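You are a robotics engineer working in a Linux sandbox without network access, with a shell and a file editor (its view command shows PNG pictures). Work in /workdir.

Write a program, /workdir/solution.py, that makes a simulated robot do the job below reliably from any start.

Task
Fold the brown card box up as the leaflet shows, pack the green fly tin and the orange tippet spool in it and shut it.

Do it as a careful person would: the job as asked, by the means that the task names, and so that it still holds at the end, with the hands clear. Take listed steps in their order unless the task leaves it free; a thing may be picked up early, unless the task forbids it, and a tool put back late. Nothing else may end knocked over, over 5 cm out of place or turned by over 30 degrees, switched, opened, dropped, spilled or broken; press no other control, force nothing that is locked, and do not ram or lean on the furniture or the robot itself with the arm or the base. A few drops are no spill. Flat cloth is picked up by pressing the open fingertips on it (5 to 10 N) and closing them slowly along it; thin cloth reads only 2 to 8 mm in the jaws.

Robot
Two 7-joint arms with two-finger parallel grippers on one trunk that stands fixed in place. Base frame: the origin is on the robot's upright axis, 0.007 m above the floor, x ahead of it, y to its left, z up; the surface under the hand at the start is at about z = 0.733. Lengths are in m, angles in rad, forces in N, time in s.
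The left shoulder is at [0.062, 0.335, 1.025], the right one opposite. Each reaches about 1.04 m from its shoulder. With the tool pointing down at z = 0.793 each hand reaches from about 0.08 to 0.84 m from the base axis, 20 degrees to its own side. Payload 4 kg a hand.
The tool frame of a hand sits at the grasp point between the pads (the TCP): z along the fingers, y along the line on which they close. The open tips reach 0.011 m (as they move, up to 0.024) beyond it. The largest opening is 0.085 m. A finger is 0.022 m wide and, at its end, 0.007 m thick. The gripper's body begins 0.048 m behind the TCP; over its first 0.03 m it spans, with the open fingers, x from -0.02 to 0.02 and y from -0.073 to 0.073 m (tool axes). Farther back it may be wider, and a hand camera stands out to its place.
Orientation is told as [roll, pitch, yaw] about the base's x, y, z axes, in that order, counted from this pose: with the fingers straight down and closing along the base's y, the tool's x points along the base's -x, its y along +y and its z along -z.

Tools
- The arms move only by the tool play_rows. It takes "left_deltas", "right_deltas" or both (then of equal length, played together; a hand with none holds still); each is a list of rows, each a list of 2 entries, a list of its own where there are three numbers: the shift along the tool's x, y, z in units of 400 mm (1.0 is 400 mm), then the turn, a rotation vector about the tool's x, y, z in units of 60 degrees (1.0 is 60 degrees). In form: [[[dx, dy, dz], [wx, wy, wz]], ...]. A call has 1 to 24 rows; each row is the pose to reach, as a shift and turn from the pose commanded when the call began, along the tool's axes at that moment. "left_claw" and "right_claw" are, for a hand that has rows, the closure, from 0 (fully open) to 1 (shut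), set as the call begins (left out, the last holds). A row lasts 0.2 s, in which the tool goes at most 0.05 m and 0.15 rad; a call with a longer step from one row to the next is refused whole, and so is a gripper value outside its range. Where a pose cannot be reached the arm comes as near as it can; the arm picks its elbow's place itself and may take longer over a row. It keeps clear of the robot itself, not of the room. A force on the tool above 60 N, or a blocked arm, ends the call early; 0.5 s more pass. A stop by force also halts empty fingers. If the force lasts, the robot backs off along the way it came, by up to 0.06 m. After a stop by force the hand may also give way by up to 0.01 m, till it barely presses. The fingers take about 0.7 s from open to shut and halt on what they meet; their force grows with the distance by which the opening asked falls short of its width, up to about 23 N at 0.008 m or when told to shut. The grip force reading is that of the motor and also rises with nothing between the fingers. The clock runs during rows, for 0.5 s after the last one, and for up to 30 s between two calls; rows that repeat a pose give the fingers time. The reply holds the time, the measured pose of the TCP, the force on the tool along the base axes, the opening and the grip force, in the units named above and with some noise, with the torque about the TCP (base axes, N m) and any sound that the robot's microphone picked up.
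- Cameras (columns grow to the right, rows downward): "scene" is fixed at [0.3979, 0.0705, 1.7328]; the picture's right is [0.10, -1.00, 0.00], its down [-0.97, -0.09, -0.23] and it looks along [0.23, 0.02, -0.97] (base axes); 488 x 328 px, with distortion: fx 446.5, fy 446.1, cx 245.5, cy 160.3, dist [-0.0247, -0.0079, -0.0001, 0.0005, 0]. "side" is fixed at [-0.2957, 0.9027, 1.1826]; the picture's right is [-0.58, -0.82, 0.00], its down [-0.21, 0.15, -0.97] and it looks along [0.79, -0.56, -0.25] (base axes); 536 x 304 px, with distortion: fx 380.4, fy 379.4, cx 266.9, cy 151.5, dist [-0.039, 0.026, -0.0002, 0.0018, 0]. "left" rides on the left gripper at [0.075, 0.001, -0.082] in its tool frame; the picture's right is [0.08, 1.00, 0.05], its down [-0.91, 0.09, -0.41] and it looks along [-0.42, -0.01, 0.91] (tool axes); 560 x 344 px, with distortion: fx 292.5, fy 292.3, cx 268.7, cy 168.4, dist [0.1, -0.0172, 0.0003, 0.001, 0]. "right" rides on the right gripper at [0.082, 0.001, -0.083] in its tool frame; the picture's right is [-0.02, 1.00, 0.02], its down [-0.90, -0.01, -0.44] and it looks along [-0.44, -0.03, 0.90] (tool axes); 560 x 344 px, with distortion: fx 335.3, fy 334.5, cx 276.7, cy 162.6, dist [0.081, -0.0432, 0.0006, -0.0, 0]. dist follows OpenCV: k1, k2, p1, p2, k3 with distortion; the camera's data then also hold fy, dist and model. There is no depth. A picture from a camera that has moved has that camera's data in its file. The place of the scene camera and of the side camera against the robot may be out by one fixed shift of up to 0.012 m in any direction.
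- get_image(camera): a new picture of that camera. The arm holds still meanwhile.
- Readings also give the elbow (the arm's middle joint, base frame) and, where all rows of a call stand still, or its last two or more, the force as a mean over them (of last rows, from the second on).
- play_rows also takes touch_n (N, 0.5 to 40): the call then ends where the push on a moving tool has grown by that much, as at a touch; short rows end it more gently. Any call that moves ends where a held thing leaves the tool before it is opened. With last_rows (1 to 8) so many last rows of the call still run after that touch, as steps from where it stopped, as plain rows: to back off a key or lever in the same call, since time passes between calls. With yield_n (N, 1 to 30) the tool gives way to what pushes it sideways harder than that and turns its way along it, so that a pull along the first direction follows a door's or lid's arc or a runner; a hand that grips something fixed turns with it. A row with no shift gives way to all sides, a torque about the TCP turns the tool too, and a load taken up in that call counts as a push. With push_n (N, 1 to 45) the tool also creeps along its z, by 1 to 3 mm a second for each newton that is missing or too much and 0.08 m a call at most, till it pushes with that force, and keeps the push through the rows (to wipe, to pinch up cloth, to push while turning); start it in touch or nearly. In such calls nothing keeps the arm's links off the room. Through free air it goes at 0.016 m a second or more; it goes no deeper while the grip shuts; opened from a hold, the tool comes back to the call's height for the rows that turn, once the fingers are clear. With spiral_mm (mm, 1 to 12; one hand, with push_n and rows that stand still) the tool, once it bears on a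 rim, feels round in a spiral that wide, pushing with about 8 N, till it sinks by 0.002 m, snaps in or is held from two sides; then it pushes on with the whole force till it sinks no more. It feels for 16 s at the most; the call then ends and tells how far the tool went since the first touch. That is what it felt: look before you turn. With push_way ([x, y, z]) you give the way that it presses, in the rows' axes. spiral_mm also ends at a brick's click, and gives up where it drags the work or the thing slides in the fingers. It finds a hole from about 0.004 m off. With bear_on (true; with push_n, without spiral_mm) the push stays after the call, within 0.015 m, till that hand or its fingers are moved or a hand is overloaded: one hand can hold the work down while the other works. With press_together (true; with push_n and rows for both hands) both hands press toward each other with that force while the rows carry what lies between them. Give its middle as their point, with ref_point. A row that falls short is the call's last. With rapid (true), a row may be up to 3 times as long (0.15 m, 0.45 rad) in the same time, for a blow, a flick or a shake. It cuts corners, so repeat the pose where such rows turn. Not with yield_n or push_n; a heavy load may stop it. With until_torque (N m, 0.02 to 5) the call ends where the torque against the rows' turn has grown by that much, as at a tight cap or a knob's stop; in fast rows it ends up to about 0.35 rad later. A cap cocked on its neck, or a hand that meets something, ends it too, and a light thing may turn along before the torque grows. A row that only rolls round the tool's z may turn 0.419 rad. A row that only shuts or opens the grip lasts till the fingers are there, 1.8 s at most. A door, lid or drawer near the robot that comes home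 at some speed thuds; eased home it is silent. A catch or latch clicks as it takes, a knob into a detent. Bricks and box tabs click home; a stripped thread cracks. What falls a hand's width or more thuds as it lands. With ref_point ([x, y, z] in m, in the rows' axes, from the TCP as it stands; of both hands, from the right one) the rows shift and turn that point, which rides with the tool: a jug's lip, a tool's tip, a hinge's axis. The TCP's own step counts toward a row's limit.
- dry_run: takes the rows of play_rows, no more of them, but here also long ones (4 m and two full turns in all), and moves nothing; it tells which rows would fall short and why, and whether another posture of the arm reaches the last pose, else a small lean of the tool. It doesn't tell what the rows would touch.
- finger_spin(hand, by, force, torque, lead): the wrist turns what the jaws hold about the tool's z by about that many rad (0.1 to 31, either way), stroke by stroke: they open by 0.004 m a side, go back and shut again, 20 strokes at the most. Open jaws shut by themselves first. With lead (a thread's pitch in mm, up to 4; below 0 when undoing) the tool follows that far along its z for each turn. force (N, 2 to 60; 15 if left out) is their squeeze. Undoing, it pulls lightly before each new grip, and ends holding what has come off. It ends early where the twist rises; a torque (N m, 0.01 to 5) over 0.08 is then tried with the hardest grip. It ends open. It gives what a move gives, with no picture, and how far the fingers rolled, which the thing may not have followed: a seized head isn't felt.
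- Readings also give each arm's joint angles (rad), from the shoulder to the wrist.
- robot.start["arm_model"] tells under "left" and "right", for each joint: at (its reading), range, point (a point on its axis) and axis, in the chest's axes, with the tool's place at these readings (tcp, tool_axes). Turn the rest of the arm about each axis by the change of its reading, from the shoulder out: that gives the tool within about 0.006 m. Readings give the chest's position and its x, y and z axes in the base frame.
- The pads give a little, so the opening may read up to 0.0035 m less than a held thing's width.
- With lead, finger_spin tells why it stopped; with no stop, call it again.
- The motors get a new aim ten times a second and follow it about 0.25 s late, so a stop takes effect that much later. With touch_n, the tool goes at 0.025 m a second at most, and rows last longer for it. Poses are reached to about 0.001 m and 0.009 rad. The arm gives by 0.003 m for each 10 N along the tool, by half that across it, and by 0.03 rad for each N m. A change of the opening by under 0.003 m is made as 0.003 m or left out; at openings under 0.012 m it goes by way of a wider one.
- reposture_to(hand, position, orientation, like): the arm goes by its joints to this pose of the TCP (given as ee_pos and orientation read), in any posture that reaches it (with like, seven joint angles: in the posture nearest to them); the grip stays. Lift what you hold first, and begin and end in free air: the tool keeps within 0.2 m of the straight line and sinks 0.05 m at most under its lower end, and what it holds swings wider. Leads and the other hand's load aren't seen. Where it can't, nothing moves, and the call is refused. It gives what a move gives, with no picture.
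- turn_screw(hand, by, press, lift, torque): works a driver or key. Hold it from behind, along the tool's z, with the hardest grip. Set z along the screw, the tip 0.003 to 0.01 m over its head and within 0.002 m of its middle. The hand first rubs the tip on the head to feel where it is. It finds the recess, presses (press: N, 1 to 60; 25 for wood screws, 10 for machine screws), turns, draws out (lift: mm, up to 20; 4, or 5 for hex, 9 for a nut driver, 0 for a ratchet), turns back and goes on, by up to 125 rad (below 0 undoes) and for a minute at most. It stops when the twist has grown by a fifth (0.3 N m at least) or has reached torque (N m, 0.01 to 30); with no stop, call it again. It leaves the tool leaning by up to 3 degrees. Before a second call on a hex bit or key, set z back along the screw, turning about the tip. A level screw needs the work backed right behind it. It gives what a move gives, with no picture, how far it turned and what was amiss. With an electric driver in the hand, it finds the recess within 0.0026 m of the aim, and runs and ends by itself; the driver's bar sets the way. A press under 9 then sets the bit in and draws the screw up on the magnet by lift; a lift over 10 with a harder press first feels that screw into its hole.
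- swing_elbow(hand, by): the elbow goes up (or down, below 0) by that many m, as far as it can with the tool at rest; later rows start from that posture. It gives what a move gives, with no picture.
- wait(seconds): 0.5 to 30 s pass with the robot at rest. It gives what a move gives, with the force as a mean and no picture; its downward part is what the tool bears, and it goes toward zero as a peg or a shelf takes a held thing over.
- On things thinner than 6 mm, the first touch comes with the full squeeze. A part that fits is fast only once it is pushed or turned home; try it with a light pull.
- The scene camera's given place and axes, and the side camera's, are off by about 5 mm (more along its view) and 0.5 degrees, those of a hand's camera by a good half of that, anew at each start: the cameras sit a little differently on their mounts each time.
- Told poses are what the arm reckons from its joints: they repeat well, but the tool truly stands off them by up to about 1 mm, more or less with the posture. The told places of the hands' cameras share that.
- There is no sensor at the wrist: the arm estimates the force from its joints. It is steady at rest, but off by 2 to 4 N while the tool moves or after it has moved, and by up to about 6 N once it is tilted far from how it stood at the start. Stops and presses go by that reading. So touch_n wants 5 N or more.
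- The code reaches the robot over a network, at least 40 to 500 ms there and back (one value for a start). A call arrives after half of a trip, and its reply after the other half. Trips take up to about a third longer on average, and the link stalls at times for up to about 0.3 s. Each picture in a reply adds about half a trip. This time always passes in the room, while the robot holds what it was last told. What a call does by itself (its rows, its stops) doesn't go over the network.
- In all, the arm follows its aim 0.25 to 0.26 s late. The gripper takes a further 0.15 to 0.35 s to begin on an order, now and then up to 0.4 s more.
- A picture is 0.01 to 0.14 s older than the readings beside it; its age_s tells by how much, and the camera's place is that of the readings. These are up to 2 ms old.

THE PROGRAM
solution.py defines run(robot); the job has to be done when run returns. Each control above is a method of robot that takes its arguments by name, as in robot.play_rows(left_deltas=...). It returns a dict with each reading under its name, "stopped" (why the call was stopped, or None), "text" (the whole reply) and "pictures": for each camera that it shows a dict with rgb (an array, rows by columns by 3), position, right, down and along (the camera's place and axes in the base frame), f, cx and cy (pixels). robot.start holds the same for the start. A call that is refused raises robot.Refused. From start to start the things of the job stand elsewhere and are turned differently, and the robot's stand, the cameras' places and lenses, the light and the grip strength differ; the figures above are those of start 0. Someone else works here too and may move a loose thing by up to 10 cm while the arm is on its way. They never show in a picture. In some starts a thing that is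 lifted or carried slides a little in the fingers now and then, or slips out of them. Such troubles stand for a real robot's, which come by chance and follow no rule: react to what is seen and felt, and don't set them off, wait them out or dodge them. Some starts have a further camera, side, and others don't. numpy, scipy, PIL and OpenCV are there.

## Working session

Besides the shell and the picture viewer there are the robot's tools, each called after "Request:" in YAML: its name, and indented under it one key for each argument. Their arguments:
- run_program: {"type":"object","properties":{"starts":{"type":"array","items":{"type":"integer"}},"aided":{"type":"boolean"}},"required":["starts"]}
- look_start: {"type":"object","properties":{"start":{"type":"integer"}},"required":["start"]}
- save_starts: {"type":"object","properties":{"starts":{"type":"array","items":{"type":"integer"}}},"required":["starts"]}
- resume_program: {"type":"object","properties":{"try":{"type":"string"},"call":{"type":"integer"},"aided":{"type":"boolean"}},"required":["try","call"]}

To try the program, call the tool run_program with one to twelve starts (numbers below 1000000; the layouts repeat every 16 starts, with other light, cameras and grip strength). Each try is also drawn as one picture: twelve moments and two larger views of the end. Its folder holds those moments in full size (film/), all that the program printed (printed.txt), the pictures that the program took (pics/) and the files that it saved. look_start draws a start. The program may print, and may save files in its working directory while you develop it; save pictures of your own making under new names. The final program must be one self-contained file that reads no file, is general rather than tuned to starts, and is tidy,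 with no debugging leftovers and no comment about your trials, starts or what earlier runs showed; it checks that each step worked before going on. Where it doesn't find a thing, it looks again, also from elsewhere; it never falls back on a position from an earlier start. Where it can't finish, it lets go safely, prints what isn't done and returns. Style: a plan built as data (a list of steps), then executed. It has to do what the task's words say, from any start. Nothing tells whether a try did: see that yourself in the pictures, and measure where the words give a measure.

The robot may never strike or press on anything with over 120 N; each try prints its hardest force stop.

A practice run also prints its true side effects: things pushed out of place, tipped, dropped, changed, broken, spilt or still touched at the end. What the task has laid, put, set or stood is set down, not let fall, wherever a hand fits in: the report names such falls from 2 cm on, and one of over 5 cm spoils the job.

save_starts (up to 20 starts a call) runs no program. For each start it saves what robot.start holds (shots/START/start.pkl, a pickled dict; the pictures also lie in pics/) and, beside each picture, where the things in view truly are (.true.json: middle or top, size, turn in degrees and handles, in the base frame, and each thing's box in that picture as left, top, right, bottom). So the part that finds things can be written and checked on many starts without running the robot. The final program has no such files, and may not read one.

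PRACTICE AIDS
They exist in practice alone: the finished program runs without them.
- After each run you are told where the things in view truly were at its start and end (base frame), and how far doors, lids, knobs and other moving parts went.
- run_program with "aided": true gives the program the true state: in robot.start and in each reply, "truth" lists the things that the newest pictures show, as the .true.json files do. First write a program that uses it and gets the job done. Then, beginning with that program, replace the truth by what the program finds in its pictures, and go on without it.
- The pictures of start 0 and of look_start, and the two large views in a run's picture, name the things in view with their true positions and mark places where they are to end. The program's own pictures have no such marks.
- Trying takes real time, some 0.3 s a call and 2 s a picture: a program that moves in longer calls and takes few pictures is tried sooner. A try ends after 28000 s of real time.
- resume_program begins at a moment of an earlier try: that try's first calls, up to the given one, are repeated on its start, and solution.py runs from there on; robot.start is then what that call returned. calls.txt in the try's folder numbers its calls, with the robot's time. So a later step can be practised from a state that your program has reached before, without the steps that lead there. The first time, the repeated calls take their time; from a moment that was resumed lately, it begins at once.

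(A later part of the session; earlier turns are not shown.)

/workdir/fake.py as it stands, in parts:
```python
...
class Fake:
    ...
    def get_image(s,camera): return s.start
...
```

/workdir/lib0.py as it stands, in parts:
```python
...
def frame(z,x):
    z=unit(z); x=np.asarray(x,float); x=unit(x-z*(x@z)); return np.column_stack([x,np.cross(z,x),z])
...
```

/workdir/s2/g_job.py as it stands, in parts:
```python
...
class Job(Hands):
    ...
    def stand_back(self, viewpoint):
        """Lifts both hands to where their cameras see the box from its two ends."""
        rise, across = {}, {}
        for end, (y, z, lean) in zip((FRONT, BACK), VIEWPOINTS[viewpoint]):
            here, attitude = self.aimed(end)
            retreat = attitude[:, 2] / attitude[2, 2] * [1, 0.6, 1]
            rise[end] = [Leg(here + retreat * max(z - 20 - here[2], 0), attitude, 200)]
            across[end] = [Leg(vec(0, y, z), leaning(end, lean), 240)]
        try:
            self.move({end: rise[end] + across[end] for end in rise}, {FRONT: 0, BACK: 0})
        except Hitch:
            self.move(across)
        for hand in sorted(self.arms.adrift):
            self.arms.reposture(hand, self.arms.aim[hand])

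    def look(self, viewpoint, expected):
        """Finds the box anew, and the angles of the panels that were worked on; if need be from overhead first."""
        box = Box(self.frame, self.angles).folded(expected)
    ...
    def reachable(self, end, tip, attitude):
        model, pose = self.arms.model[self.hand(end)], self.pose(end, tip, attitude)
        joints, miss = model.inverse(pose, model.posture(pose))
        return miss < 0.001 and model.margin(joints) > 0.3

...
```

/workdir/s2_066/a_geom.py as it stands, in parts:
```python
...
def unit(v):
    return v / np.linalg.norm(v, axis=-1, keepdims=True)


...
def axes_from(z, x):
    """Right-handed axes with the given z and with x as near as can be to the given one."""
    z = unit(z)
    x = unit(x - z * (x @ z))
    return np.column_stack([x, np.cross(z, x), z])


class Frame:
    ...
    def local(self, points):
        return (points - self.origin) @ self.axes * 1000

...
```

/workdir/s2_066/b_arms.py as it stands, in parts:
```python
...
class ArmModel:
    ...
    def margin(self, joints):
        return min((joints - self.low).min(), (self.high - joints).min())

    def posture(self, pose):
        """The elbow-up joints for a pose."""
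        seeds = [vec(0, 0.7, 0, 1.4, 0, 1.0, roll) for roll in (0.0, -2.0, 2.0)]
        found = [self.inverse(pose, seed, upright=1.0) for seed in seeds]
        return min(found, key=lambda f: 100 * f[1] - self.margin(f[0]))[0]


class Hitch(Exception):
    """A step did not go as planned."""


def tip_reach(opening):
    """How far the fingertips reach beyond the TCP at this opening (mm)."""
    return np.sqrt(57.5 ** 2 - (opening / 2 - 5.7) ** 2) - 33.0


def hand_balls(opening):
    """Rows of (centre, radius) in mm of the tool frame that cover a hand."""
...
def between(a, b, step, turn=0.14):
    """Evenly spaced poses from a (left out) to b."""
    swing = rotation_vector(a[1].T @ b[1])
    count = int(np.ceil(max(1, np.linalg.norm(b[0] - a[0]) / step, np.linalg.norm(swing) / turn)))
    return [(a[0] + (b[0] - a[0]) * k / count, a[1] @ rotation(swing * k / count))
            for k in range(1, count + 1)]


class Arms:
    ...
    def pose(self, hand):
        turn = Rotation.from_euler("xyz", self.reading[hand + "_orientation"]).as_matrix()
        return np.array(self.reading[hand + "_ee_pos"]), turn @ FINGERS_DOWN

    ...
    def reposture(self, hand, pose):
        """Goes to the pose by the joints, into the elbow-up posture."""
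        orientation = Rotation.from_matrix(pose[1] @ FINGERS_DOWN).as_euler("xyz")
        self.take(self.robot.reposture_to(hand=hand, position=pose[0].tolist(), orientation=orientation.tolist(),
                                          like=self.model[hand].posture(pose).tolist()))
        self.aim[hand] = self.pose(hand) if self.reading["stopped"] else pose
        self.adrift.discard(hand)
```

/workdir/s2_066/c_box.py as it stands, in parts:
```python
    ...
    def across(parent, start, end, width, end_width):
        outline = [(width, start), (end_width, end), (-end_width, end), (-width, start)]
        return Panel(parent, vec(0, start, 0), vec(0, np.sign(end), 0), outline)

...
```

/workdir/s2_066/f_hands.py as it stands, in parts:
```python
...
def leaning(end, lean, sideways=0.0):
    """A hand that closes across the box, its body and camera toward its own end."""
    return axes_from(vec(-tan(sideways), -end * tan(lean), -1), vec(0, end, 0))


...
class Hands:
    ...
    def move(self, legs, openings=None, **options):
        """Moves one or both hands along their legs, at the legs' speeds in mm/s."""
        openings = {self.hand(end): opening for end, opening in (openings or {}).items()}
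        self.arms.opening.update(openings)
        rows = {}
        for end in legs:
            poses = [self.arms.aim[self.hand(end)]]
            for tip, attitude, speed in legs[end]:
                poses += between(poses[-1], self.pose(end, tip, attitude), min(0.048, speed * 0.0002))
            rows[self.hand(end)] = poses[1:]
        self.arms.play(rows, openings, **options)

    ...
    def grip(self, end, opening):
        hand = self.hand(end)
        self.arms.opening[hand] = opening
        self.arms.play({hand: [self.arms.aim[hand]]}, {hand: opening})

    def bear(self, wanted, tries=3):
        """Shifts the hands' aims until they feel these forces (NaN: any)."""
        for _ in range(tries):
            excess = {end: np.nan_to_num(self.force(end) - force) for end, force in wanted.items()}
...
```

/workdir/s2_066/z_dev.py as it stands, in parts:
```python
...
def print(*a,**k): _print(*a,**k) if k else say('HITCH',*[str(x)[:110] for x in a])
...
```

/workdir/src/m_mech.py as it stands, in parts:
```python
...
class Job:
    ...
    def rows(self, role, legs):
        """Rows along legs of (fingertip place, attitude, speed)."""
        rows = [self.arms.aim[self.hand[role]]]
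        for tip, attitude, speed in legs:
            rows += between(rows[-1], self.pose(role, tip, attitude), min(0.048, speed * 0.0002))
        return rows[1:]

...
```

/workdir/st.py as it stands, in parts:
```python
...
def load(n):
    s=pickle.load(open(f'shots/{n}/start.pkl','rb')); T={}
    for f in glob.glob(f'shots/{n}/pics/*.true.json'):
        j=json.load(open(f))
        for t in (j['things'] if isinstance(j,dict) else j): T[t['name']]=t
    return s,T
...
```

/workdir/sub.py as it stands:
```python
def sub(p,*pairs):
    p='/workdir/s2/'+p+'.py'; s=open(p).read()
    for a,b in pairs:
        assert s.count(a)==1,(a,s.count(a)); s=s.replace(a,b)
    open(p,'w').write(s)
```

View /tmp/m.png

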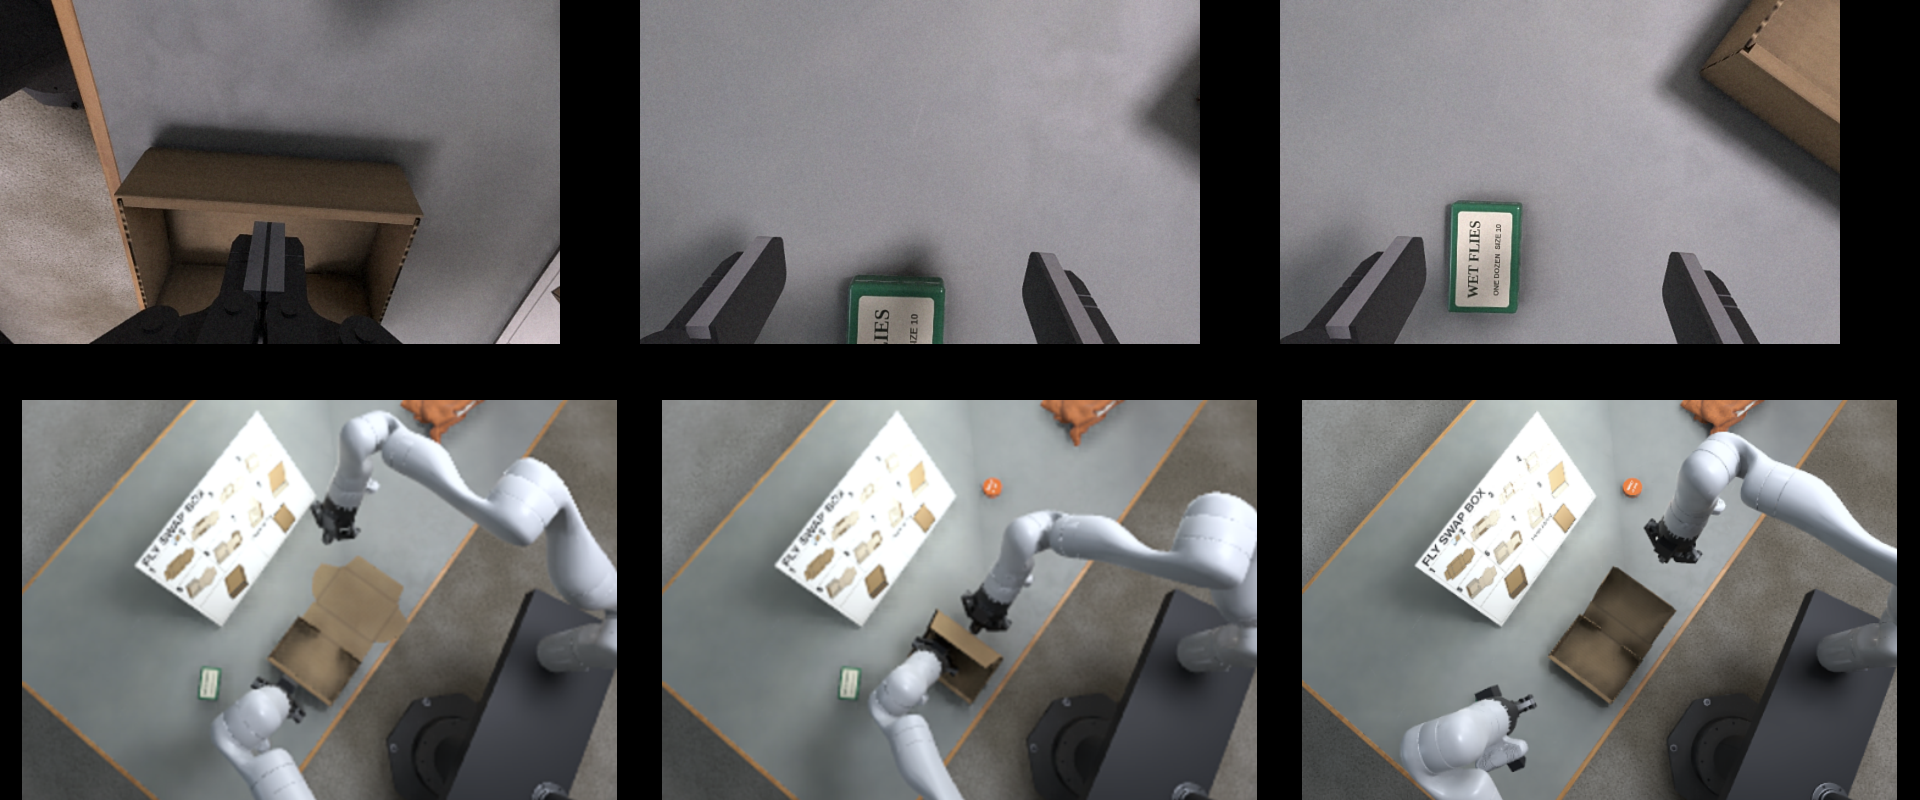

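```bash
cd /workdir && cmp solution.py final_066.py; cat > solution.py <<'E'
def run(robot):
    print(robot.start["text"][:1500])
E
cat fake.py
```

```text
# offline kinematic dry run: python3 fake.py starts...
import sys,glob,pickle,json,types
src=''.join(open(f).read() for f in sorted(glob.glob('/workdir/s2/[a-y]_*.py'))).replace('raise Hitch(','note(')
def note(x): pass
exec(compile(src,'solution.py','exec'))
class Fake:
    Refused=ValueError
    def __init__(s,start):
        s.start=start; s.r=dict(start); s.a=Arms(s); s.pose={h:s.a.pose(h) for h in HANDS}; s.q={h:s.a.joints(h) for h in HANDS}; s.t=0; s.worst={}; s.n=0; s.first=''
    def reply(s):
        s.n+=1
        for h in HANDS:
            s.r[h+'_ee_pos']=s.pose[h][0]; s.r[h+'_orientation']=Rotation.from_matrix(s.pose[h][1]@FINGERS_DOWN).as_euler('xyz'); s.r[h+'_joint angles']=s.q[h]
        return dict(s.r,text='',stopped=None)
    def play_rows(s,**k):
        for h in HANDS:
            if h+'_deltas' not in k: continue
            p,R=s.pose[h]; last=s.pose[h]
            if h+'_claw' in k: s.r[h+'_gripper_width']=(1-k[h+'_claw'])*.085
            for d,w in k[h+'_deltas']:
                now=(p+R@np.array(d)*.4,R@rotation(np.array(w)*np.pi/3))
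                assert np.linalg.norm(now[0]-last[0])<=.05 and np.linalg.norm(rotation_vector(now[1].T@last[1]))<=.15
                last=now; m=s.a.model[h]; q,miss=m.inverse(now,s.q[h],0.3); s.q[h]=q; mg=np.minimum(q-m.low,m.high-q)
                v=(round(mg.min()-miss*10,2),int(mg.argmin())+1); s.worst[h]=min(s.worst.get(h,(9,0)),v)
                if v[0]<0.1 and not s.first: s.first=f' first@{np.round(now[0],2)} z{np.round(now[1][:,2],2)} x{np.round(now[1][:,0],2)} q{np.round(q,1)}'
            s.pose[h]=last; n=len(k[h+'_deltas'])
        s.t+=n*.2+.8
        return s.reply()
    def wait(s,seconds): s.t+=seconds; return s.reply()
    def reposture_to(s,hand,position,orientation,like):
        s.pose[hand]=(np.array(position),Rotation.from_euler('xyz',orientation).as_matrix()@FINGERS_DOWN); s.q[hand]=np.array(like); return s.reply()
    def get_image(s,camera): return s.start
def one(n):
    start=pickle.load(open(f'/workdir/shots/{n}/start.pkl','rb')); T={}
    for f in glob.glob(f'/workdir/shots/{n}/pics/*.true.json'):
        t=json.load(open(f)); T.update({x['name']:x for x in (t['things'] if isinstance(t,dict) else t)})
    import vt; F=vt.flat_truth(T); F=Frame(F.origin,F.heading); z=F.origin[2]
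    r=Fake(start); j=Job(r); out=[f'-- {n}']
    def sight(k):
        t=[v for kk,v in T.items() if kk.endswith(k) and 'goal' not in kk]
        return t and Sighting(vec(*t[0]['centre'][:2],z),vec(cos(t[0]['yaw']),sin(t[0]['yaw']),0),*[1000*v for v in t[0]['size'][:2]]) or None
    g=globals(); g['outline_share']=lambda *a:1; g['track_box']=lambda box,*a,**k:box; g['find_thing']=lambda v,name,l:j.seen.get(name) or sight(name)
    g['fit_box']=g['search_table']=lambda *a,**k:Box(F,{})
    for i,step in enumerate(PLAN):
        r.worst={}; r.first=''
        try: step.action[0](j,*step.action[1:]); step.check[0](j,*step.check[1:])
        except Exception:
            import traceback; out.append(f'{i} CRASH '+traceback.format_exc()[-500:])
        out+=[f'{i}:{h[0]}J{v[1]}={v[0]}' for h,v in r.worst.items() if v[0]<0.25]+[r.first]*bool(r.first)
    return ' '.join(out)+f' t={r.t:.0f} calls={r.n}'
if __name__=='__main__':
    import multiprocessing as mp
    for s in mp.Pool(4).imap(one,map(int,sys.argv[1:])): print(s)
```

Request:
resume_program:
  try: "067_start79"
  call: 294

```text
start 79: the program ran to its end; ended at 593 s after 0 calls; force stops 0; side effects: none; picture: runs/068_start79/film.png
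truly, at the start (base frame, m): brown card box middle [0.599, -0.155, 0.746], turned 128.0 degrees; green fly tin middle [0.783, 0.121, 0.752], turned -67.0 degrees; brown card box inside top [0.598, -0.156, 0.747], turned 128.0 degrees; orange tippet spool middle [0.7, -0.493, 0.753], turned -88.0 degrees; brown card box left lid wing middle [0.524, -0.352, 0.746], turned to 0.0 degrees (shut 90.0, open 0.0); brown card box lid middle [0.46, -0.266, 0.746], turned to -0.0 degrees (shut 90.0, open 0.0); brown card box left back ear middle [0.603, -0.305, 0.746], turned to 0.0 degrees (shut 90.0, open 0.0); brown card box lid flap middle [0.396, -0.317, 0.746], turned to 0.0 degrees (shut 90.0, open 0.0); brown card box back wall middle [0.528, -0.212, 0.746], turned to -0.0 degrees (shut 90.0, open 0.0); brown card box right lid wing middle [0.391, -0.184, 0.746], turned to 0.0 degrees (shut 90.0, open 0.0); brown card box left side middle [0.674, -0.249, 0.746], turned to -0.0 degrees (shut 90.0, open 0.0); brown card box right back ear middle [0.455, -0.118, 0.746], turned to 0.0 degrees (shut 90.0, open 0.0); brown card box right side middle [0.525, -0.062, 0.746], turned to 0.0 degrees (shut 90.0, open 0.0); brown card box left front ear middle [0.744, -0.193, 0.746], turned to -0.0 degrees (shut 90.0, open 0.0); brown card box front wall middle [0.671, -0.098, 0.746], turned to -0.0 degrees (shut 90.0, open 0.0); brown card box wall top middle [0.696, -0.079, 0.746], turned to -0.0 degrees (shut 90.0, open 0.0)
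truly, at the end (base frame, m): brown card box middle [0.581, -0.048, 0.746], turned 171.0 degrees; green fly tin middle [0.761, 0.185, 0.752], turned -66.0 degrees; brown card box inside top [0.58, -0.05, 0.747], turned 171.0 degrees; orange tippet spool middle [0.7, -0.493, 0.753], turned -88.0 degrees; brown card box lid flap middle [0.551, -0.229, 0.889], turned to 56.3 degrees (shut 90.0, open 0.0); brown card box lid middle [0.557, -0.192, 0.825], turned to 0.7 degrees (shut 90.0, open 0.0); brown card box left front ear middle [0.652, 0.002, 0.773], turned to 89.6 degrees (shut 90.0, open 0.0); brown card box right lid wing middle [0.474, -0.166, 0.842], turned to 92.0 degrees (shut 90.0, open 0.0); brown card box left lid wing middle [0.643, -0.194, 0.842], turned to 95.7 degrees (shut 90.0, open 0.0); brown card box wall top middle [0.591, 0.012, 0.801], turned to 89.7 degrees (shut 90.0, open 0.0); brown card box front wall middle [0.591, 0.015, 0.773], turned to 89.5 degrees (shut 90.0, open 0.0); brown card box inner wall middle [0.59, 0.008, 0.774], turned to 89.5 degrees (shut 90.0, open 0.0); brown card box left side middle [0.671, -0.063, 0.773], turned to 89.9 degrees (shut 90.0, open 0.0); brown card box right front ear middle [0.529, 0.022, 0.773], turned to 89.6 degrees (shut 90.0, open 0.0); brown card box back wall middle [0.567, -0.131, 0.765], turned to 43.9 degrees (shut 90.0, open 0.0); brown card box left back ear middle [0.632, -0.12, 0.773], turned to 86.7 degrees (shut 90.0, open 0.0)
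truly, parts that move: brown card box left lid wing turns from 90 (shut) to 0 (open) degrees: 0 at the start, 0 to 163.9 on the way, 95.7 at the end; brown card box lid turns from 90 (shut) to 0 (open) degrees: -0 at the start, -0.1 to 7.2 on the way, 0.7 at the end; brown card box left back ear turns from 90 (shut) to 0 (open) degrees: 0 at the start, -27.9 to 151.7 on the way, 86.7 at the end; brown card box lid flap turns from 90 (shut) to 0 (open) degrees: 0 at the start, 0 to 104.6 on the way, 56.3 at the end; brown card box back wall turns from 90 (shut) to 0 (open) degrees: -0 at the start, -0.1 to 89.9 on the way, 43.9 at the end; brown card box right lid wing turns from 90 (shut) to 0 (open) degrees: 0 at the start, 0 to 160.8 on the way, 92 at the end; brown card box left side turns from 90 (shut) to 0 (open) degrees: -0 at the start, -0 to 146.8 on the way, 89.9 at the end; brown card box right back ear turns from 90 (shut) to 0 (open) degrees: 0 at the start, -27.9 to 151.7 on the way, 89.6 at the end
clock: 592.5
left_ee_pos: [0.7464, 0.162, 0.8451]
left_orientation: [-0.171, 0.127, 0.171]
left_contact_force: [1.3, -0.5, 1.2]
left_moment: [-0.07, 0.07, -0.16]
left_gripper_width: 0.0852
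left_grasp_force: 0.1
left_joint angles: [0.133, 1.396, -0.871, 0.073, 0.654, 1.754, 2.738]
left_elbow: [0.4712, 0.2832, 1.103]
left hand out of reach, approached as far as the arm can: row 14 (row 14: joint 4 at its end (1 is at the shoulder); short by 0.005 m and 0.14 rad)
right_ee_pos: [0.5338, -0.3276, 0.9681]
right_orientation: [0.0, -0.175, 1.409]
right_contact_force: [-0.8, 0.3, -0.8]
right_moment: [0.0, -0.11, 0.06]
right_gripper_width: 0.0
right_grasp_force: 16.8
right_joint angles: [0.136, 0.457, 0.37, 1.564, -0.363, 1.178, -1.389]
right_elbow: [0.247, -0.3102, 1.401]
left joints allow a turn about the tool's z of: [0.349, -5.76]
chest position: [0.0001, 0.0001, 1.0248]
chest axes: [[1.0, 0.0, 0.0], [0.0, 1.0, 0.0], [0.0, 0.0, 1.0]]
```

```bash
cd /workdir && ./F && cmp solution.py final_066.py; cat s2/a_geom.py; grep -vn "play_rows$\|wait$\|get_image$" runs/067_start76/calls.txt; python3 -c "
import pickle;s=pickle.load(open('shots/15/start.pkl','rb'));print(s['arm_model']['left']['range'])"
```

```text
unused ['across', 'at_wing', 'carried', 'cost', 'draw', 'flaws', 'leg', 'merit', 'misses', 'path_cost', 'place_cost', 'pushing', 'room', 'run', 'spanning', 'succeeds', 'unpack', 'views_from']
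"""Folds the card mailer box, packs the fly tin and the tippet spool in it and shuts it.

Poses of the base frame are in metres. Places on the box are in millimetres of the box's own frame,
angles in degrees. The hand at the box's front end is called FRONT, the one at its lid end BACK.
"""
import re
from collections import namedtuple
from contextlib import suppress
from itertools import product

import cv2
import numpy as np
from scipy.spatial import KDTree
from scipy.spatial.transform import Rotation

# ---------------------------------------------------------------- geometry

UP = np.array([0.0, 0.0, 1.0])
FINGERS_DOWN = np.diag([-1.0, 1.0, -1.0])
HANDS = {"left": 1, "right": -1}
FRONT, BACK = -1, 1


def vec(*values):
    return np.array(values, float)


def unit(v):
    return v / np.linalg.norm(v, axis=-1, keepdims=True)


def cos(degrees):
    return np.cos(np.radians(degrees))


def sin(degrees):
    return np.sin(np.radians(degrees))


def tan(degrees):
    return np.tan(np.radians(degrees))


def rotation(vector):
    return cv2.Rodrigues(np.asarray(vector, float))[0]


def rotation_vector(matrix):
    return Rotation.from_matrix(matrix).as_rotvec()


def axes_from(z, x):
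    """Right-handed axes with the given z and with x as near as can be to the given one."""
    z = unit(z)
    x = unit(x - z * (x @ z))
    return np.column_stack([x, np.cross(z, x), z])


class Frame:
    """A frame on the table in mm, with y along the heading and x to the side where the robot is."""

    def __init__(self, origin, heading):
        self.origin, self.heading = np.array(origin, float), heading
        y = vec(cos(heading), sin(heading), 0)
        x = np.cross(y, UP)
        self.axes = np.column_stack([x if x[0] < 0 else -x, y, UP])

    def place(self, points):
        return self.origin + np.asarray(points, float) @ self.axes.T / 1000

    def local(self, points):
        return (points - self.origin) @ self.axes * 1000

    def moved(self, shift, turn=0.0):
        return Frame(self.place(shift), self.heading + turn)
1:1 4.6 s reposture_to
2:2 9.8 s reposture_to
221:221 402.2 s reposture_to
222:222 404.2 s reposture_to
259:259 472.4 s reposture_to
260:260 473.5 s reposture_to
[[-3.05433, 3.05433], [-2.19911, 2.19911], [-3.05433, 3.05433], [0.03491, 2.53073], [-3.05433, 3.05433], [-2.04204, 2.04204], [-3.05433, 3.05433]]
```

```bash
cd /workdir && python3 - <<'E'
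from sub import sub
sub('b_arms',('''        return min(found, key=lambda f: 100 * f[1] - self.margin(f[0]))[0]
''','''        return min(found, key=lambda f: 100 * f[1] - self.margin(f[0]))[0]

    def stages(self, a, b):
        """The poses to pass from a to b, so that a wide roll keeps off the wrist's stop, which faces the shoulder."""
        middle = (a[0] + b[0]) / 2
        outward = unit((middle - self.shoulder) * [1, 1, 0])
        aside = np.cross(UP, outward)
        rolls = [np.degrees(np.arctan2(tool[:, 0] @ aside, tool[:, 0] @ outward)) for _, tool in (a, b)]
        if np.ptp(rolls) < 130:
            return [b]
        way = outward * cos(np.mean(rolls)) + aside * sin(np.mean(rolls))
        return [(middle, axes_from(a[1][:, 2] + b[1][:, 2], way)), b]
'''))
sub('f_hands',('''            poses = [self.arms.aim[self.hand(end)]]
            for tip, attitude, speed in legs[end]:
                poses += between(poses[-1], self.pose(end, tip, attitude), min(0.048, speed * 0.0002))
            rows[self.hand(end)] = poses[1:]
''','''            hand = self.hand(end)
            poses = [self.arms.aim[hand]]
            for tip, attitude, speed in legs[end]:
                for stage in self.arms.model[hand].stages(poses[-1], self.pose(end, tip, attitude)):
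                    poses += between(poses[-1], stage, min(0.048, speed * 0.0002))
            rows[hand] = poses[1:]
'''))
sub('g_job',('''        except Hitch:
            self.move(across)
        for hand in sorted(self.arms.adrift):
            self.arms.reposture(hand, self.arms.aim[hand])
''','''        except Hitch:
            with suppress(Hitch):
                self.move(across)
        for end, ((tip, attitude, _),) in across.items():
            if self.hand(end) in self.arms.adrift:
                self.arms.reposture(self.hand(end), self.pose(end, tip, attitude))
'''))
E
./F; ls runs/*/state.txt | awk -F/ '{print $2}' | tr '\n' ' '
```

```text
unused ['across', 'at_wing', 'carried', 'cost', 'draw', 'flaws', 'leg', 'merit', 'misses', 'path_cost', 'place_cost', 'pushing', 'room', 'run', 'spanning', 'succeeds', 'unpack', 'views_from']
040_start0 040_start1 040_start10 040_start15 041_start0 041_start1 041_start10 041_start15 042_start0 042_start1 042_start10 042_start15 043_start0 043_start15 043_start2 043_start3 044_start0 044_start15 044_start2 044_start3 045_start15 045_start3 045_start4 045_start6 046_start11 046_start13 046_start14 046_start15 046_start16 046_start4 046_start7 046_start8 047_start0 047_start1 047_start10 047_start12 047_start15 047_start2 047_start5 047_start9 048_start12 048_start17 048_start19 048_start20 048_start22 048_start23 048_start24 048_start31 049_start18 049_start21 049_start25 049_start26 049_start27 049_start29 049_start30 049_start32 052_start28 052_start32 052_start33 052_start34 052_start35 052_start36 052_start37 052_start38 055_start36 056_start36 058_start23 062_start720015 063_start720015 064_start720015 065_start1 065_start13 065_start4 065_start8 m1 m2 
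```

```bash
cd /workdir && sed -i "s/if l and f.split('\/')\[-2\]>='046':/if l and f.split('\/')[-2]>='046' and l[0].count('Sighting')==2:/" fuzz.py && python3 fuzz.py s2_066 30 | tail -1; python3 fuzz.py s2 30
```

```text
Counter({'all': 480, 'drawn': 6, ('pack', 'J4'): 6, ('get_over', 'J4'): 3, ('get_over', 'J7'): 2})
[0, 1, 2, 3, 4, 5, 6, 7, 8, 9, 10, 11, 12, 13, 14, 15]
15 4 tin 0 [0.82, 0.08] ('pack', 'J4', 0, [0.6, -0.06, 0.85]) worst ('stand_back', 'J4', 49, [0.6, -0.06, 0.87])
15 8 tin 1 [0.85, 0.17] ('pack', 'J4', 0, [0.6, -0.06, 0.85]) worst ('stand_back', 'J4', 49, [0.6, -0.06, 0.87])
15 14 tin 1 [0.86, 0.14] ('pack', 'J4', 0, [0.6, -0.06, 0.85]) worst ('stand_back', 'J4', 49, [0.6, -0.06, 0.87])
15 18 tin 1 [0.83, 0.07] ('pack', 'J4', 0, [0.6, -0.06, 0.85]) worst ('stand_back', 'J4', 49, [0.6, -0.06, 0.87])
15 20 tin 0 [0.83, 0.11] ('pack', 'J4', 0, [0.6, -0.06, 0.85]) worst ('stand_back', 'J4', 49, [0.6, -0.06, 0.87])
15 26 tin 1 [0.83, 0.17] ('pack', 'J4', 0, [0.6, -0.06, 0.85]) worst ('stand_back', 'J4', 49, [0.6, -0.06, 0.87])
Counter({'all': 480, 'drawn': 6, ('pack', 'J4'): 6})
```

```bash
cd /workdir && python3 - <<'E'
from sub import sub
sub('g_job',('''        """Square to the thing's sides and as upright as the arm's reach allows; None if it is out of reach."""
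        sighting = self.seen[name]
        turn = (0, 40, -40)[self.attempt]
''','''        """Square to the thing's sides and as upright as the reach to it and into the box allows, or None."""
        sighting = self.seen[name]
        middle, turn = self.frame.local(sighting.middle), (0, 40, -40)[self.attempt]
'''),('''            for way in ways:
                attitude = axes_from(-UP - way * tan(lean), way)
                if all(self.reachable(end, self.frame.local(sighting.middle) + z * UP, attitude) for z in (0, 60)):
''','''            if lean < 0 and self.placed and not self.reachable(end, vec(-26, 5, 85), leaning(end, lean)):
                continue
            for way in ways:
                attitude = axes_from(-UP - way * tan(lean), way)
                if all(self.reachable(end, middle + z * UP, attitude) for z in (0, 60)):
'''))
E
./F; python3 fuzz.py s2 80
```

```text
unused ['across', 'at_wing', 'carried', 'cost', 'draw', 'flaws', 'leg', 'merit', 'misses', 'path_cost', 'place_cost', 'pushing', 'room', 'run', 'spanning', 'succeeds', 'unpack', 'views_from']
[0, 1, 2, 3, 4, 5, 6, 7, 8, 9, 10, 11, 12, 13, 14, 15]
4 40 tin 0 [0.46, 0.43] ('pack', 'J7', 11, [0.47, 0.37, 0.85]) worst ('pack', 'J7', 938, [0.52, 0.18, 0.85])
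4 50 tin 0 [0.45, 0.52] ('pack', 'J7', 8, [0.46, 0.44, 0.85]) worst ('pack', 'J7', 912, [0.51, 0.2, 0.85])
4 56 tin 0 [0.52, 0.57] ('pack', 'J7', 2, [0.52, 0.48, 0.85]) worst ('pack', 'J7', 912, [0.52, 0.21, 0.85])
10 68 tin 0 [0.51, 0.38] ('pack', 'J7', 8, [0.51, 0.31, 0.84]) worst ('pack', 'J7', 905, [0.53, 0.1, 0.84])
Counter({'all': 1280, 'drawn': 15, ('pack', 'J7'): 4})
```

```bash
cd /workdir && python3 - <<'E'
from sub import sub
sub('g_job',('''                if all(self.reachable(end, middle + z * UP, attitude) for z in (0, 60)):
''','''                if all(self.reachable(end, tip, attitude) for tip in stops):
'''),('''        for lean in (0, -10, 10, -20) + (20,) * (end == FRONT):
''','''        stops = [middle, middle + 60 * UP, 0.85 * middle + 85 * UP]
        for lean in (0, -10, 10, -20) + (20,) * (end == FRONT):
'''))
E
./F; python3 fuzz.py s2 100; python3 fake.py 0 4 12 15
```

```text
unused ['across', 'at_wing', 'carried', 'cost', 'draw', 'flaws', 'leg', 'merit', 'misses', 'path_cost', 'place_cost', 'pushing', 'room', 'run', 'spanning', 'succeeds', 'unpack', 'views_from']
[0, 1, 2, 3, 4, 5, 6, 7, 8, 9, 10, 11, 12, 13, 14, 15]
4 56 tin 0 [0.52, 0.57] ('pack', 'J7', 2, [0.52, 0.48, 0.85]) worst ('pack', 'J7', 912, [0.52, 0.21, 0.85])
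Counter({'all': 1600, 'drawn': 18, ('pack', 'J7'): 1})
-- 0 t=612 calls=315
-- 4 5:lJ4=0.07  first@[0.31 0.24 0.77] z[-0.05 -0.21 -0.98] x[-0.09  0.97 -0.21] q[ 0.1  0.5 -0.   2.4 -0.9  0.3 -0.9] 11:rJ4=0.22 t=592 calls=304
-- 12 0:rJ7=0.16 5:lJ4=0.18 11:rJ4=0.24 t=592 calls=304
-- 15 1:lJ4=0.22 11:rJ4=0.23 t=602 calls=307
```

```bash
cd /workdir && grep -c "stops = " s2/g_job.py; python3 - <<'E'
from sub import sub
sub('b_arms',('''        middle = (a[0] + b[0]) / 2
        outward = unit((middle - self.shoulder) * [1, 1, 0])
        aside = np.cross(UP, outward)
        rolls = [np.degrees(np.arctan2(tool[:, 0] @ aside, tool[:, 0] @ outward)) for _, tool in (a, b)]
        if np.ptp(rolls) < 130:
            return [b]
        way = outward * cos(np.mean(rolls)) + aside * sin(np.mean(rolls))
        return [(middle, axes_from(a[1][:, 2] + b[1][:, 2], way)), b]
''','''        rolls = [(bearing(tool[:, 0]) - bearing(place - self.shoulder) + 180) % 360 - 180 for place, tool in (a, b)]
        if np.ptp(rolls) < 130:
            return [b]
        middle = (a[0] + b[0]) / 2
        way = bearing(middle - self.shoulder) + np.mean(rolls)
        return [(middle, axes_from(a[1][:, 2] + b[1][:, 2], vec(cos(way), sin(way), 0))), b]
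'''))
sub('a_geom',('''def rotation(vector):
''','''def bearing(vector):
    return np.degrees(np.arctan2(vector[1], vector[0]))


def rotation(vector):
'''))
E
grep -n "bearing\|arctan2" s2/[a-y]*.py; ./F; python3 fuzz.py s2 100
```

```text
1
s2/a_geom.py:44:def bearing(vector):
s2/a_geom.py:45:    return np.degrees(np.arctan2(vector[1], vector[0]))
s2/b_arms.py:55:        rolls = [(bearing(tool[:, 0]) - bearing(place - self.shoulder) + 180) % 360 - 180 for place, tool in (a, b)]
s2/b_arms.py:59:        way = bearing(middle - self.shoulder) + np.mean(rolls)
unused ['across', 'at_wing', 'carried', 'cost', 'draw', 'flaws', 'leg', 'merit', 'misses', 'path_cost', 'place_cost', 'pushing', 'room', 'run', 'spanning', 'succeeds', 'unpack', 'views_from']
[0, 1, 2, 3, 4, 5, 6, 7, 8, 9, 10, 11, 12, 13, 14, 15]
Counter({'all': 1600, 'drawn': 18})
```

```bash
cd /workdir && sed -n 192,264p runs/067_start76/calls.txt | sed 's/play_rows//' | tr '\n' ';'; echo; ./V 052_start28 9 | cut -c1-150; ./V 052_start28 11 | cut -c1-150
```

```text
192 353.8 s wait;193 355.0 s ;194 358.2 s ;195 360.9 s wait;196 362.1 s ;197 365.5 s ;198 368.3 s wait;199 369.4 s ;200 370.8 s ;201 372.9 s ;202 373.2 s get_image;203 373.6 s get_image;204 376.0 s ;205 378.9 s ;206 380.3 s ;207 383.3 s ;208 384.6 s ;209 386.4 s ;210 387.3 s ;211 388.6 s ;212 389.8 s ;213 391.0 s ;214 392.1 s ;215 393.3 s ;216 394.6 s ;217 395.7 s ;218 397.1 s ;219 398.3 s ;220 400.2 s ;221 402.2 s reposture_to;222 404.2 s reposture_to;223 404.4 s get_image;224 404.8 s get_image;225 408.1 s ;226 411.5 s ;227 412.9 s ;228 415.0 s ;229 417.5 s ;230 418.9 s ;231 420.3 s ;232 421.4 s ;233 423.0 s ;234 424.6 s ;235 426.1 s ;236 428.5 s ;237 429.5 s ;238 430.4 s ;239 438.2 s wait;240 440.2 s ;241 441.5 s ;242 444.2 s ;243 444.5 s get_image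;244 444.9 s get_image;245 447.0 s ;246 450.3 s ;247 451.7 s ;248 453.9 s ;249 455.6 s ;250 457.0 s ;251 458.4 s ;252 459.5 s ;253 461.1 s ;254 462.7 s ;255 464.4 s ;256 466.1 s ;257 467.2 s ;258 470.5 s ;259 472.4 s reposture_to;260 473.5 s reposture_to;261 473.8 s get_image;262 474.2 s get_image;263 477.6 s ;264 481.0 s ;
== 9 inner wall locked (call 164)
#165 313s lock_inner_wall: F[-0.7 -198.7 115.4]f[2 -1 -2] 
#166 316s hold: B[0.7 41.3 6.3]f[3 2 16] 
#167 317s bear: B[0.7 41.2 6.2]f[1 5 25] 
#168 320s roll_inner_wall: F[-0.2 -154.7 54.4]f[3 1 -2] 
#169 321s roll_inner_wall: F[-0.1 -115.3 68.4]f[1 -1 -1] FW=57 
#170 323s roll_inner_wall: F[0.5 -90.0 78.4]f[2 -1 -3] FW=75 
#171 324s roll_inner_wall: F[-0.2 -66.3 76.9]f[2 -2 -3] FW=90 WT=7 IW=18 
#172 325s roll_inner_wall: F[-1.0 -49.6 71.4]f[1 -4 0] WT=25 IW=34 FFE=110 NFE=106 
#173 326s roll_inner_wall: F[-0.9 -39.4 69.9]f[2 -4 2] WT=34 
#174 327s roll_inner_wall: F[-0.9 -41.2 68.8]f[3 -0 9] WT=39 FFE=90 NFE=91 
#175 328s roll_inner_wall: F[-0.8 -43.3 61.9]f[3 -0 12] FW=84 WT=66 FFE=89 
#176 329s roll_inner_wall: F[-0.8 -40.9 55.1]f[2 4 11] FW=86 WT=85 FS=89 NS=89 NFE=89 
#177 330s roll_inner_wall: F[-1.3 -38.3 48.6]f[2 2 10] FW=88 WT=97 IW=37 
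#178 331s roll_inner_wall: F[-1.0 -34.1 41.1]f[1 1 8] B[0.9 40.2 6.2]f[1 3 25] IW=42 
#179 332s roll_inner_wall: F[-0.6 -31.6 34.3]f[-1 2 4] IW=47 
#180 333s roll_inner_wall: F[-0.0 -29.9 27.3]f[1 1 3] IW=52 
#181 334s bear: B[0.8 39.8 6.1]f[4 7 37] box[-0.4 -2.2 -0.7 0.2] 
#182 335s draw_tabs: F[0.4 -27.2 13.3]f[1 1 3] IW=57 
#183 336s draw_tabs: F[0.4 -24.9 5.1]f[2 1 1] 
#184 337s draw_tabs: F[0.2 -31.9 4.2]f[-0 8 -2] B[0.0 37.6 6.1]f[3 4 34] box[-0.7 -4.6 -0.7 0.2] IW=64 
#185 338s draw: F[0.4 -36.2 4.6]f[-1 12 -4] B[0.1 34.1 6.0]f[1 -5 33] box[-0.6 -8.4 -0.7 0.2] IW=66 
#186 340s draw: F[0.5 -41.8 6.0]f[1 12 0] B[0.0 33.5 6.6]f[0 -9 32] WT=84 IW=82 
#187 341s draw: F[0.5 -47.6 7.1]f[0 13 -2] WT=74 IW=97 
#188 342s draw: F[0.4 -52.0 8.5]f[1 11 -3] B[0.0 33.3 6.6]f[0 -13 32] WT=70 IW=107 
#189 343s draw: F[0.4 -55.2 9.5]f[2 12 -5] B[0.2 33.5 6.7]f[0 -16 32] FW=90 IW=109 
#190 344s draw: F[0.4 -55.4 9.5]f[3 20 -4] B[0.2 34.9 6.4]f[-0 -18 31] WT=71 
#191 347s draw_tabs: F[0.2 -33.5 11.2]f[2 -1 0] B[0.4 34.8 6.1]f[-0 -2 26] WT=78 IW=101 
#192 348s draw_tabs: F[-0.2 -33.3 73.3]f[1 0 -2] 
#193 351s lock_inner_wall: F[0.0 -49.2 55.1]f[7 -0 25] box[-0.3 -2.9 -0.7 0.2] WT=94 IW=85  heard: click, click
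#194 354s lock_inner_wall: 
#195 355s lock_inner_wall: F[0.2 -49.7 69.9]f[1 -2 -1] 
#196 356s let_go: F[0.4 -49.4 80.0]f[1 -0 -1] B[1.2 41.3 15.7]f[1 0 -2] 
   seen-true [0.3 0.5 0.7 0.0] WT=91/94 IW=90/85
== 10 far wing up (call 199)
== 11 near wing up (call 219)
#220 400s fold_wing: B[139.8 240.4 90.5]f[2 -2 0] 
#221 403s hold: F[-24.5 180.7 4.2]f[8 -3 18] 
#222 404s bear: F[-24.4 180.6 4.1]f[0 -4 26] 
#223 407s hook: B[128.7 187.5 5.9]f[3 -1 6] 
#224 408s hook: B[147.1 187.6 3.4]f[2 -1 -1] 
#225 410s hook: B[138.8 188.3 3.2]f[9 -0 1] 
#226 411s bear: F[-24.3 180.6 4.3]f[-10 -2 23] B[138.2 188.3 3.3]f[14 -1 3] 
#227 412s bear: 
#228 414s hook: B[134.7 188.1 17.1]f[12 -2 -3] NW=18 
#229 415s hook: B[125.2 188.2 33.8]f[12 -1 6] NW=42 
#230 417s hook: F[-23.6 180.6 4.1]f[2 -5 28] B[108.7 188.2 45.9]f[8 2 8] NW=68 
#231 419s crease: B[63.8 187.6 16.2]f[2 1 1] box[-1.5 0.0 -0.7 -0.0] NW=158 
#232 420s crease: B[63.3 187.8 15.1]f[2 -0 1] NW=160 
#233 421s crease: 
#234 429s crease: 
#235 431s crease: B[120.4 188.0 64.2]f[2 0 -0] NW=96 
#236 432s let_go: F[-24.6 180.4 13.8]f[2 -1 -3] B[120.5 187.9 74.0]f[2 -1 -1] 
   seen-true [0.1 0.0 0.7 -0.1] WT=90/94 IW=89/85
== 12 flap up (call 239)
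```

```bash
cd /workdir && cat > solution.py <<'E'
def run(robot):
    print("\n".join(l for l in robot.start["text"].split("\n") if not any(k in l for k in ("elbow","chest","allow"))))
    for c in ("left","right","scene"): robot.get_image(camera=c)
E
```

```text
(no output)
```

Request:
resume_program:
  try: "067_start76"
  call: 218

```text
start 76: the program ran to its end; ended at 398 s after 3 calls; force stops 1, the hardest at 60 N; side effects: swap box is still touched; picture: runs/069_start76/film.png
truly, at the start (base frame, m): brown card box middle [0.487, 0.263, 0.744], turned 163.0 degrees; green fly tin middle [0.521, 0.589, 0.751], turned 91.0 degrees; brown card box inside top [0.487, 0.262, 0.745], turned 163.0 degrees; orange tippet spool middle [0.611, -0.15, 0.751], turned -93.0 degrees; orange t-shirt middle [0.671, -0.455, 0.77], its own corners (two of the hem, then the upper outer ends) [[0.604, -0.337, 0.744], [0.671, -0.555, 0.744], [0.761, -0.434, 0.746], [0.7, -0.371, 0.743]], the middle of its top edge [0.752, -0.466, 0.755], 18% lying open; brown card box inner wall middle [0.531, 0.41, 0.744], turned to 0.0 degrees (shut 90.0, open 0.0); brown card box right front ear middle [0.399, 0.384, 0.744], turned to -0.0 degrees (shut 90.0, open 0.0); brown card box wall top middle [0.522, 0.381, 0.744], turned to -0.0 degrees (shut 90.0, open 0.0); brown card box front wall middle [0.513, 0.351, 0.744], turned to -0.0 degrees (shut 90.0, open 0.0); brown card box right side middle [0.373, 0.297, 0.744], turned to -0.0 degrees (shut 90.0, open 0.0); folded blue t-shirt middle [0.701, -0.723, 0.773], turned -81.0 degrees; brown card box left front ear middle [0.627, 0.316, 0.744], turned to -0.0 degrees (shut 90.0, open 0.0);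 folded blue t-shirt middle [0.709, -0.729, 0.752]
truly, at the end (base frame, m): brown card box middle [0.478, 0.2, 0.744], turned -180.0 degrees; green fly tin middle [0.521, 0.589, 0.751], turned 91.0 degrees; brown card box inside top [0.478, 0.198, 0.745], turned -180.0 degrees; orange tippet spool middle [0.611, -0.15, 0.751], turned -93.0 degrees; brown card box inner wall middle [0.478, 0.257, 0.773], turned to 97.3 degrees (shut 90.0, open 0.0); brown card box front wall middle [0.478, 0.264, 0.772], turned to 89.5 degrees (shut 90.0, open 0.0); brown card box wall top middle [0.478, 0.261, 0.799], turned to 81.9 degrees (shut 90.0, open 0.0); brown card box back wall middle [0.478, 0.108, 0.744], turned to 0.0 degrees (shut 90.0, open 0.0); brown card box right back ear middle [0.416, 0.139, 0.772], turned to 89.6 degrees (shut 90.0, open 0.0); brown card box left back ear middle [0.54, 0.138, 0.772], turned to 88.1 degrees (shut 90.0, open 0.0); brown card box right front ear middle [0.416, 0.261, 0.772], turned to 89.6 degrees (shut 90.0, open 0.0); brown card box left front ear middle [0.54, 0.261, 0.772], turned to 89.6 degrees (shut 90.0, open 0.0); brown card box right side middle [0.386, 0.2, 0.772], turned to 89.6 degrees (shut 90.0, open 0.0); brown card box left side middle [0.569, 0.2, 0.772], turned to 89.8 degrees (shut 90.0, open 0.0); brown card box lid middle [0.478, 0.022, 0.744], turned to -0.0 degrees (shut 90.0, open 0.0); brown card box right lid wing middle [0.371, 0.019, 0.744], turned to 0.1 degrees (shut 90.0, open 0.0)
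truly, parts that move: brown card box inner wall turns from 90 (shut) to 0 (open) degrees: 0 at the start, -0.7 to 109 on the way, 97.3 at the end; brown card box right front ear turns from 90 (shut) to 0 (open) degrees: -0 at the start, -24.6 to 155.9 on the way, 89.6 at the end; brown card box wall top turns from 90 (shut) to 0 (open) degrees: -0 at the start, -0.1 to 97.2 on the way, 81.9 at the end; brown card box front wall turns from 90 (shut) to 0 (open) degrees: -0 at the start, -0 to 91.7 on the way, 89.5 at the end; brown card box right side turns from 90 (shut) to 0 (open) degrees: -0 at the start, -0 to 145.1 on the way, 89.6 at the end; brown card box left front ear turns from 90 (shut) to 0 (open) degrees: -0 at the start, -27.9 to 150.2 on the way, 89.6 at the end; brown card box right back ear turns from 90 (shut) to 0 (open) degrees: 0 at the start, -24.5 to 152.5 on the way, 89.6 at the end; brown card box left side turns from 90 (shut) to 0 (open) degrees: -0 at the start, -0 to 146.9 on the way, 89.8 at the end
clock: 397.1
left_ee_pos: [0.4766, 0.2398, 0.7761]
left_orientation: [0.002, 0.131, -1.566]
left_contact_force: [0.5, 0.3, -0.2]
left_moment: [-0.04, 0.09, -0.01]
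left_gripper_width: 0.0
left_grasp_force: 26.2
left_joint angles: [0.621, 0.73, 0.476, 1.899, -0.316, 0.628, -1.564]
right_ee_pos: [0.4764, 0.1437, 0.7717]
right_orientation: [-0.033, -0.471, 1.595]
right_contact_force: [-1.3, -0.7, 1.5]
right_moment: [-0.02, -0.22, 0.09]
right_gripper_width: 0.0
right_grasp_force: 26.8
right_joint angles: [0.417, 0.955, -0.456, 1.545, 0.016, 0.38, -2.203]
stops so far: 1, the hardest at 60 N
stopped in row 4 (right hand): the force on the tool passed its limit at 60 N (the readings are from after the stop); the commanded pose is now the measured one
```

Request:
resume_program:
  try: "067_start76"
  call: 256

```text
start 76: the program ran to its end; ended at 467 s after 3 calls; force stops 2, the hardest at 60 N; side effects: swap box lid is still touched; swap box right dust is still touched; picture: runs/070_start76/film.png
truly, at the start (base frame, m): brown card box middle [0.487, 0.263, 0.744], turned 163.0 degrees; green fly tin middle [0.521, 0.589, 0.751], turned 91.0 degrees; brown card box inside top [0.487, 0.262, 0.745], turned 163.0 degrees; orange tippet spool middle [0.611, -0.15, 0.751], turned -93.0 degrees; orange t-shirt middle [0.671, -0.455, 0.77], its own corners (two of the hem, then the upper outer ends) [[0.604, -0.337, 0.744], [0.671, -0.555, 0.744], [0.761, -0.434, 0.746], [0.7, -0.371, 0.743]], the middle of its top edge [0.752, -0.466, 0.755], 18% lying open; brown card box inner wall middle [0.531, 0.41, 0.744], turned to 0.0 degrees (shut 90.0, open 0.0); brown card box right front ear middle [0.399, 0.384, 0.744], turned to -0.0 degrees (shut 90.0, open 0.0); brown card box wall top middle [0.522, 0.381, 0.744], turned to -0.0 degrees (shut 90.0, open 0.0); brown card box front wall middle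 [0.513, 0.351, 0.744], turned to -0.0 degrees (shut 90.0, open 0.0); brown card box right side middle [0.373, 0.297, 0.744], turned to -0.0 degrees (shut 90.0, open 0.0); folded blue t-shirt middle [0.701, -0.723, 0.773], turned -81.0 degrees; brown card box left front ear middle [0.627, 0.316, 0.744], turned to -0.0 degrees (shut 90.0, open 0.0); folded blue t-shirt middle [0.709, -0.729, 0.752]
truly, at the end (base frame, m): brown card box middle [0.482, 0.201, 0.744], turned -179.0 degrees; green fly tin middle [0.521, 0.589, 0.751], turned 91.0 degrees; brown card box inside top [0.482, 0.2, 0.745], turned -179.0 degrees; orange tippet spool middle [0.611, -0.15, 0.751], turned -93.0 degrees; brown card box lid middle [0.485, 0.023, 0.744], turned to 0.0 degrees (shut 90.0, open 0.0); brown card box right lid wing middle [0.398, 0.019, 0.764], turned to 91.3 degrees (shut 90.0, open 0.0); brown card box left lid wing middle [0.57, 0.022, 0.764], turned to 94.3 degrees (shut 90.0, open 0.0); brown card box back wall middle [0.483, 0.11, 0.744], turned to -0.0 degrees (shut 90.0, open 0.0); brown card box lid flap middle [0.486, -0.059, 0.744], turned to 0.2 degrees (shut 90.0, open 0.0); brown card box left back ear middle [0.545, 0.141, 0.772], turned to 88.1 degrees (shut 90.0, open 0.0); brown card box right back ear middle [0.421, 0.139, 0.772], turned to 89.6 degrees (shut 90.0, open 0.0); brown card box left side middle [0.574, 0.203, 0.772], turned to 89.8 degrees (shut 90.0, open 0.0); brown card box right side middle [0.39, 0.2, 0.772], turned to 89.6 degrees (shut 90.0, open 0.0); brown card box inner wall middle [0.481, 0.258, 0.773], turned to 97.2 degrees (shut 90.0, open 0.0); brown card box wall top middle [0.481, 0.262, 0.799], turned to 81.9 degrees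 (shut 90.0, open 0.0); brown card box front wall middle [0.481, 0.266, 0.772], turned to 89.5 degrees (shut 90.0, open 0.0)
truly, parts that move: brown card box inner wall turns from 90 (shut) to 0 (open) degrees: 0 at the start, 0 to 97.3 on the way, 97.2 at the end; brown card box right front ear turns from 90 (shut) to 0 (open) degrees: -0 at the start, -0 to -0 on the way, -0 at the end; brown card box wall top turns from 90 (shut) to 0 (open) degrees: -0 at the start, -0 to 81.9 on the way, 81.9 at the end; brown card box front wall turns from 90 (shut) to 0 (open) degrees: -0 at the start, -0 to 89.5 on the way, 89.5 at the end; brown card box right side turns from 90 (shut) to 0 (open) degrees: -0 at the start, -0 to 89.6 on the way, 89.6 at the end; brown card box left front ear turns from 90 (shut) to 0 (open) degrees: -0 at the start, -0 to -0 on the way, -0 at the end; brown card box back wall turns from 90 (shut) to 0 (open) degrees: 0 at the start, -0.1 to 0 on the way, -0 at the end; brown card box right back ear turns from 90 (shut) to 0 (open) degrees: 89.6 at the start, 89.6 to 89.6 on the way, 89.6 at the end
clock: 466.1
left_ee_pos: [0.501, 0.0254, 0.7715]
left_orientation: [0.019, -0.262, -1.574]
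left_contact_force: [-1.1, -0.7, 3.5]
left_moment: [0.32, 0.07, 0.25]
left_gripper_width: 0.0
left_grasp_force: 22.8
left_joint angles: [0.438, 0.794, -0.056, 1.696, -0.363, 0.543, -1.742]
right_ee_pos: [0.3915, 0.0016, 0.8102]
right_orientation: [0.002, -0.384, 1.567]
right_contact_force: [-1.3, -0.4, 3.7]
right_moment: [-0.05, -0.02, 0.15]
right_gripper_width: 0.0
right_grasp_force: 26.7
right_joint angles: [0.4, 0.627, -0.244, 2.009, -0.534, 0.349, -1.669]
stops so far: 2, the hardest at 60 N
stopped in row 5 (right hand): the force on the tool passed its limit at 60 N (the readings are from after the stop); the commanded pose is now the measured one
```

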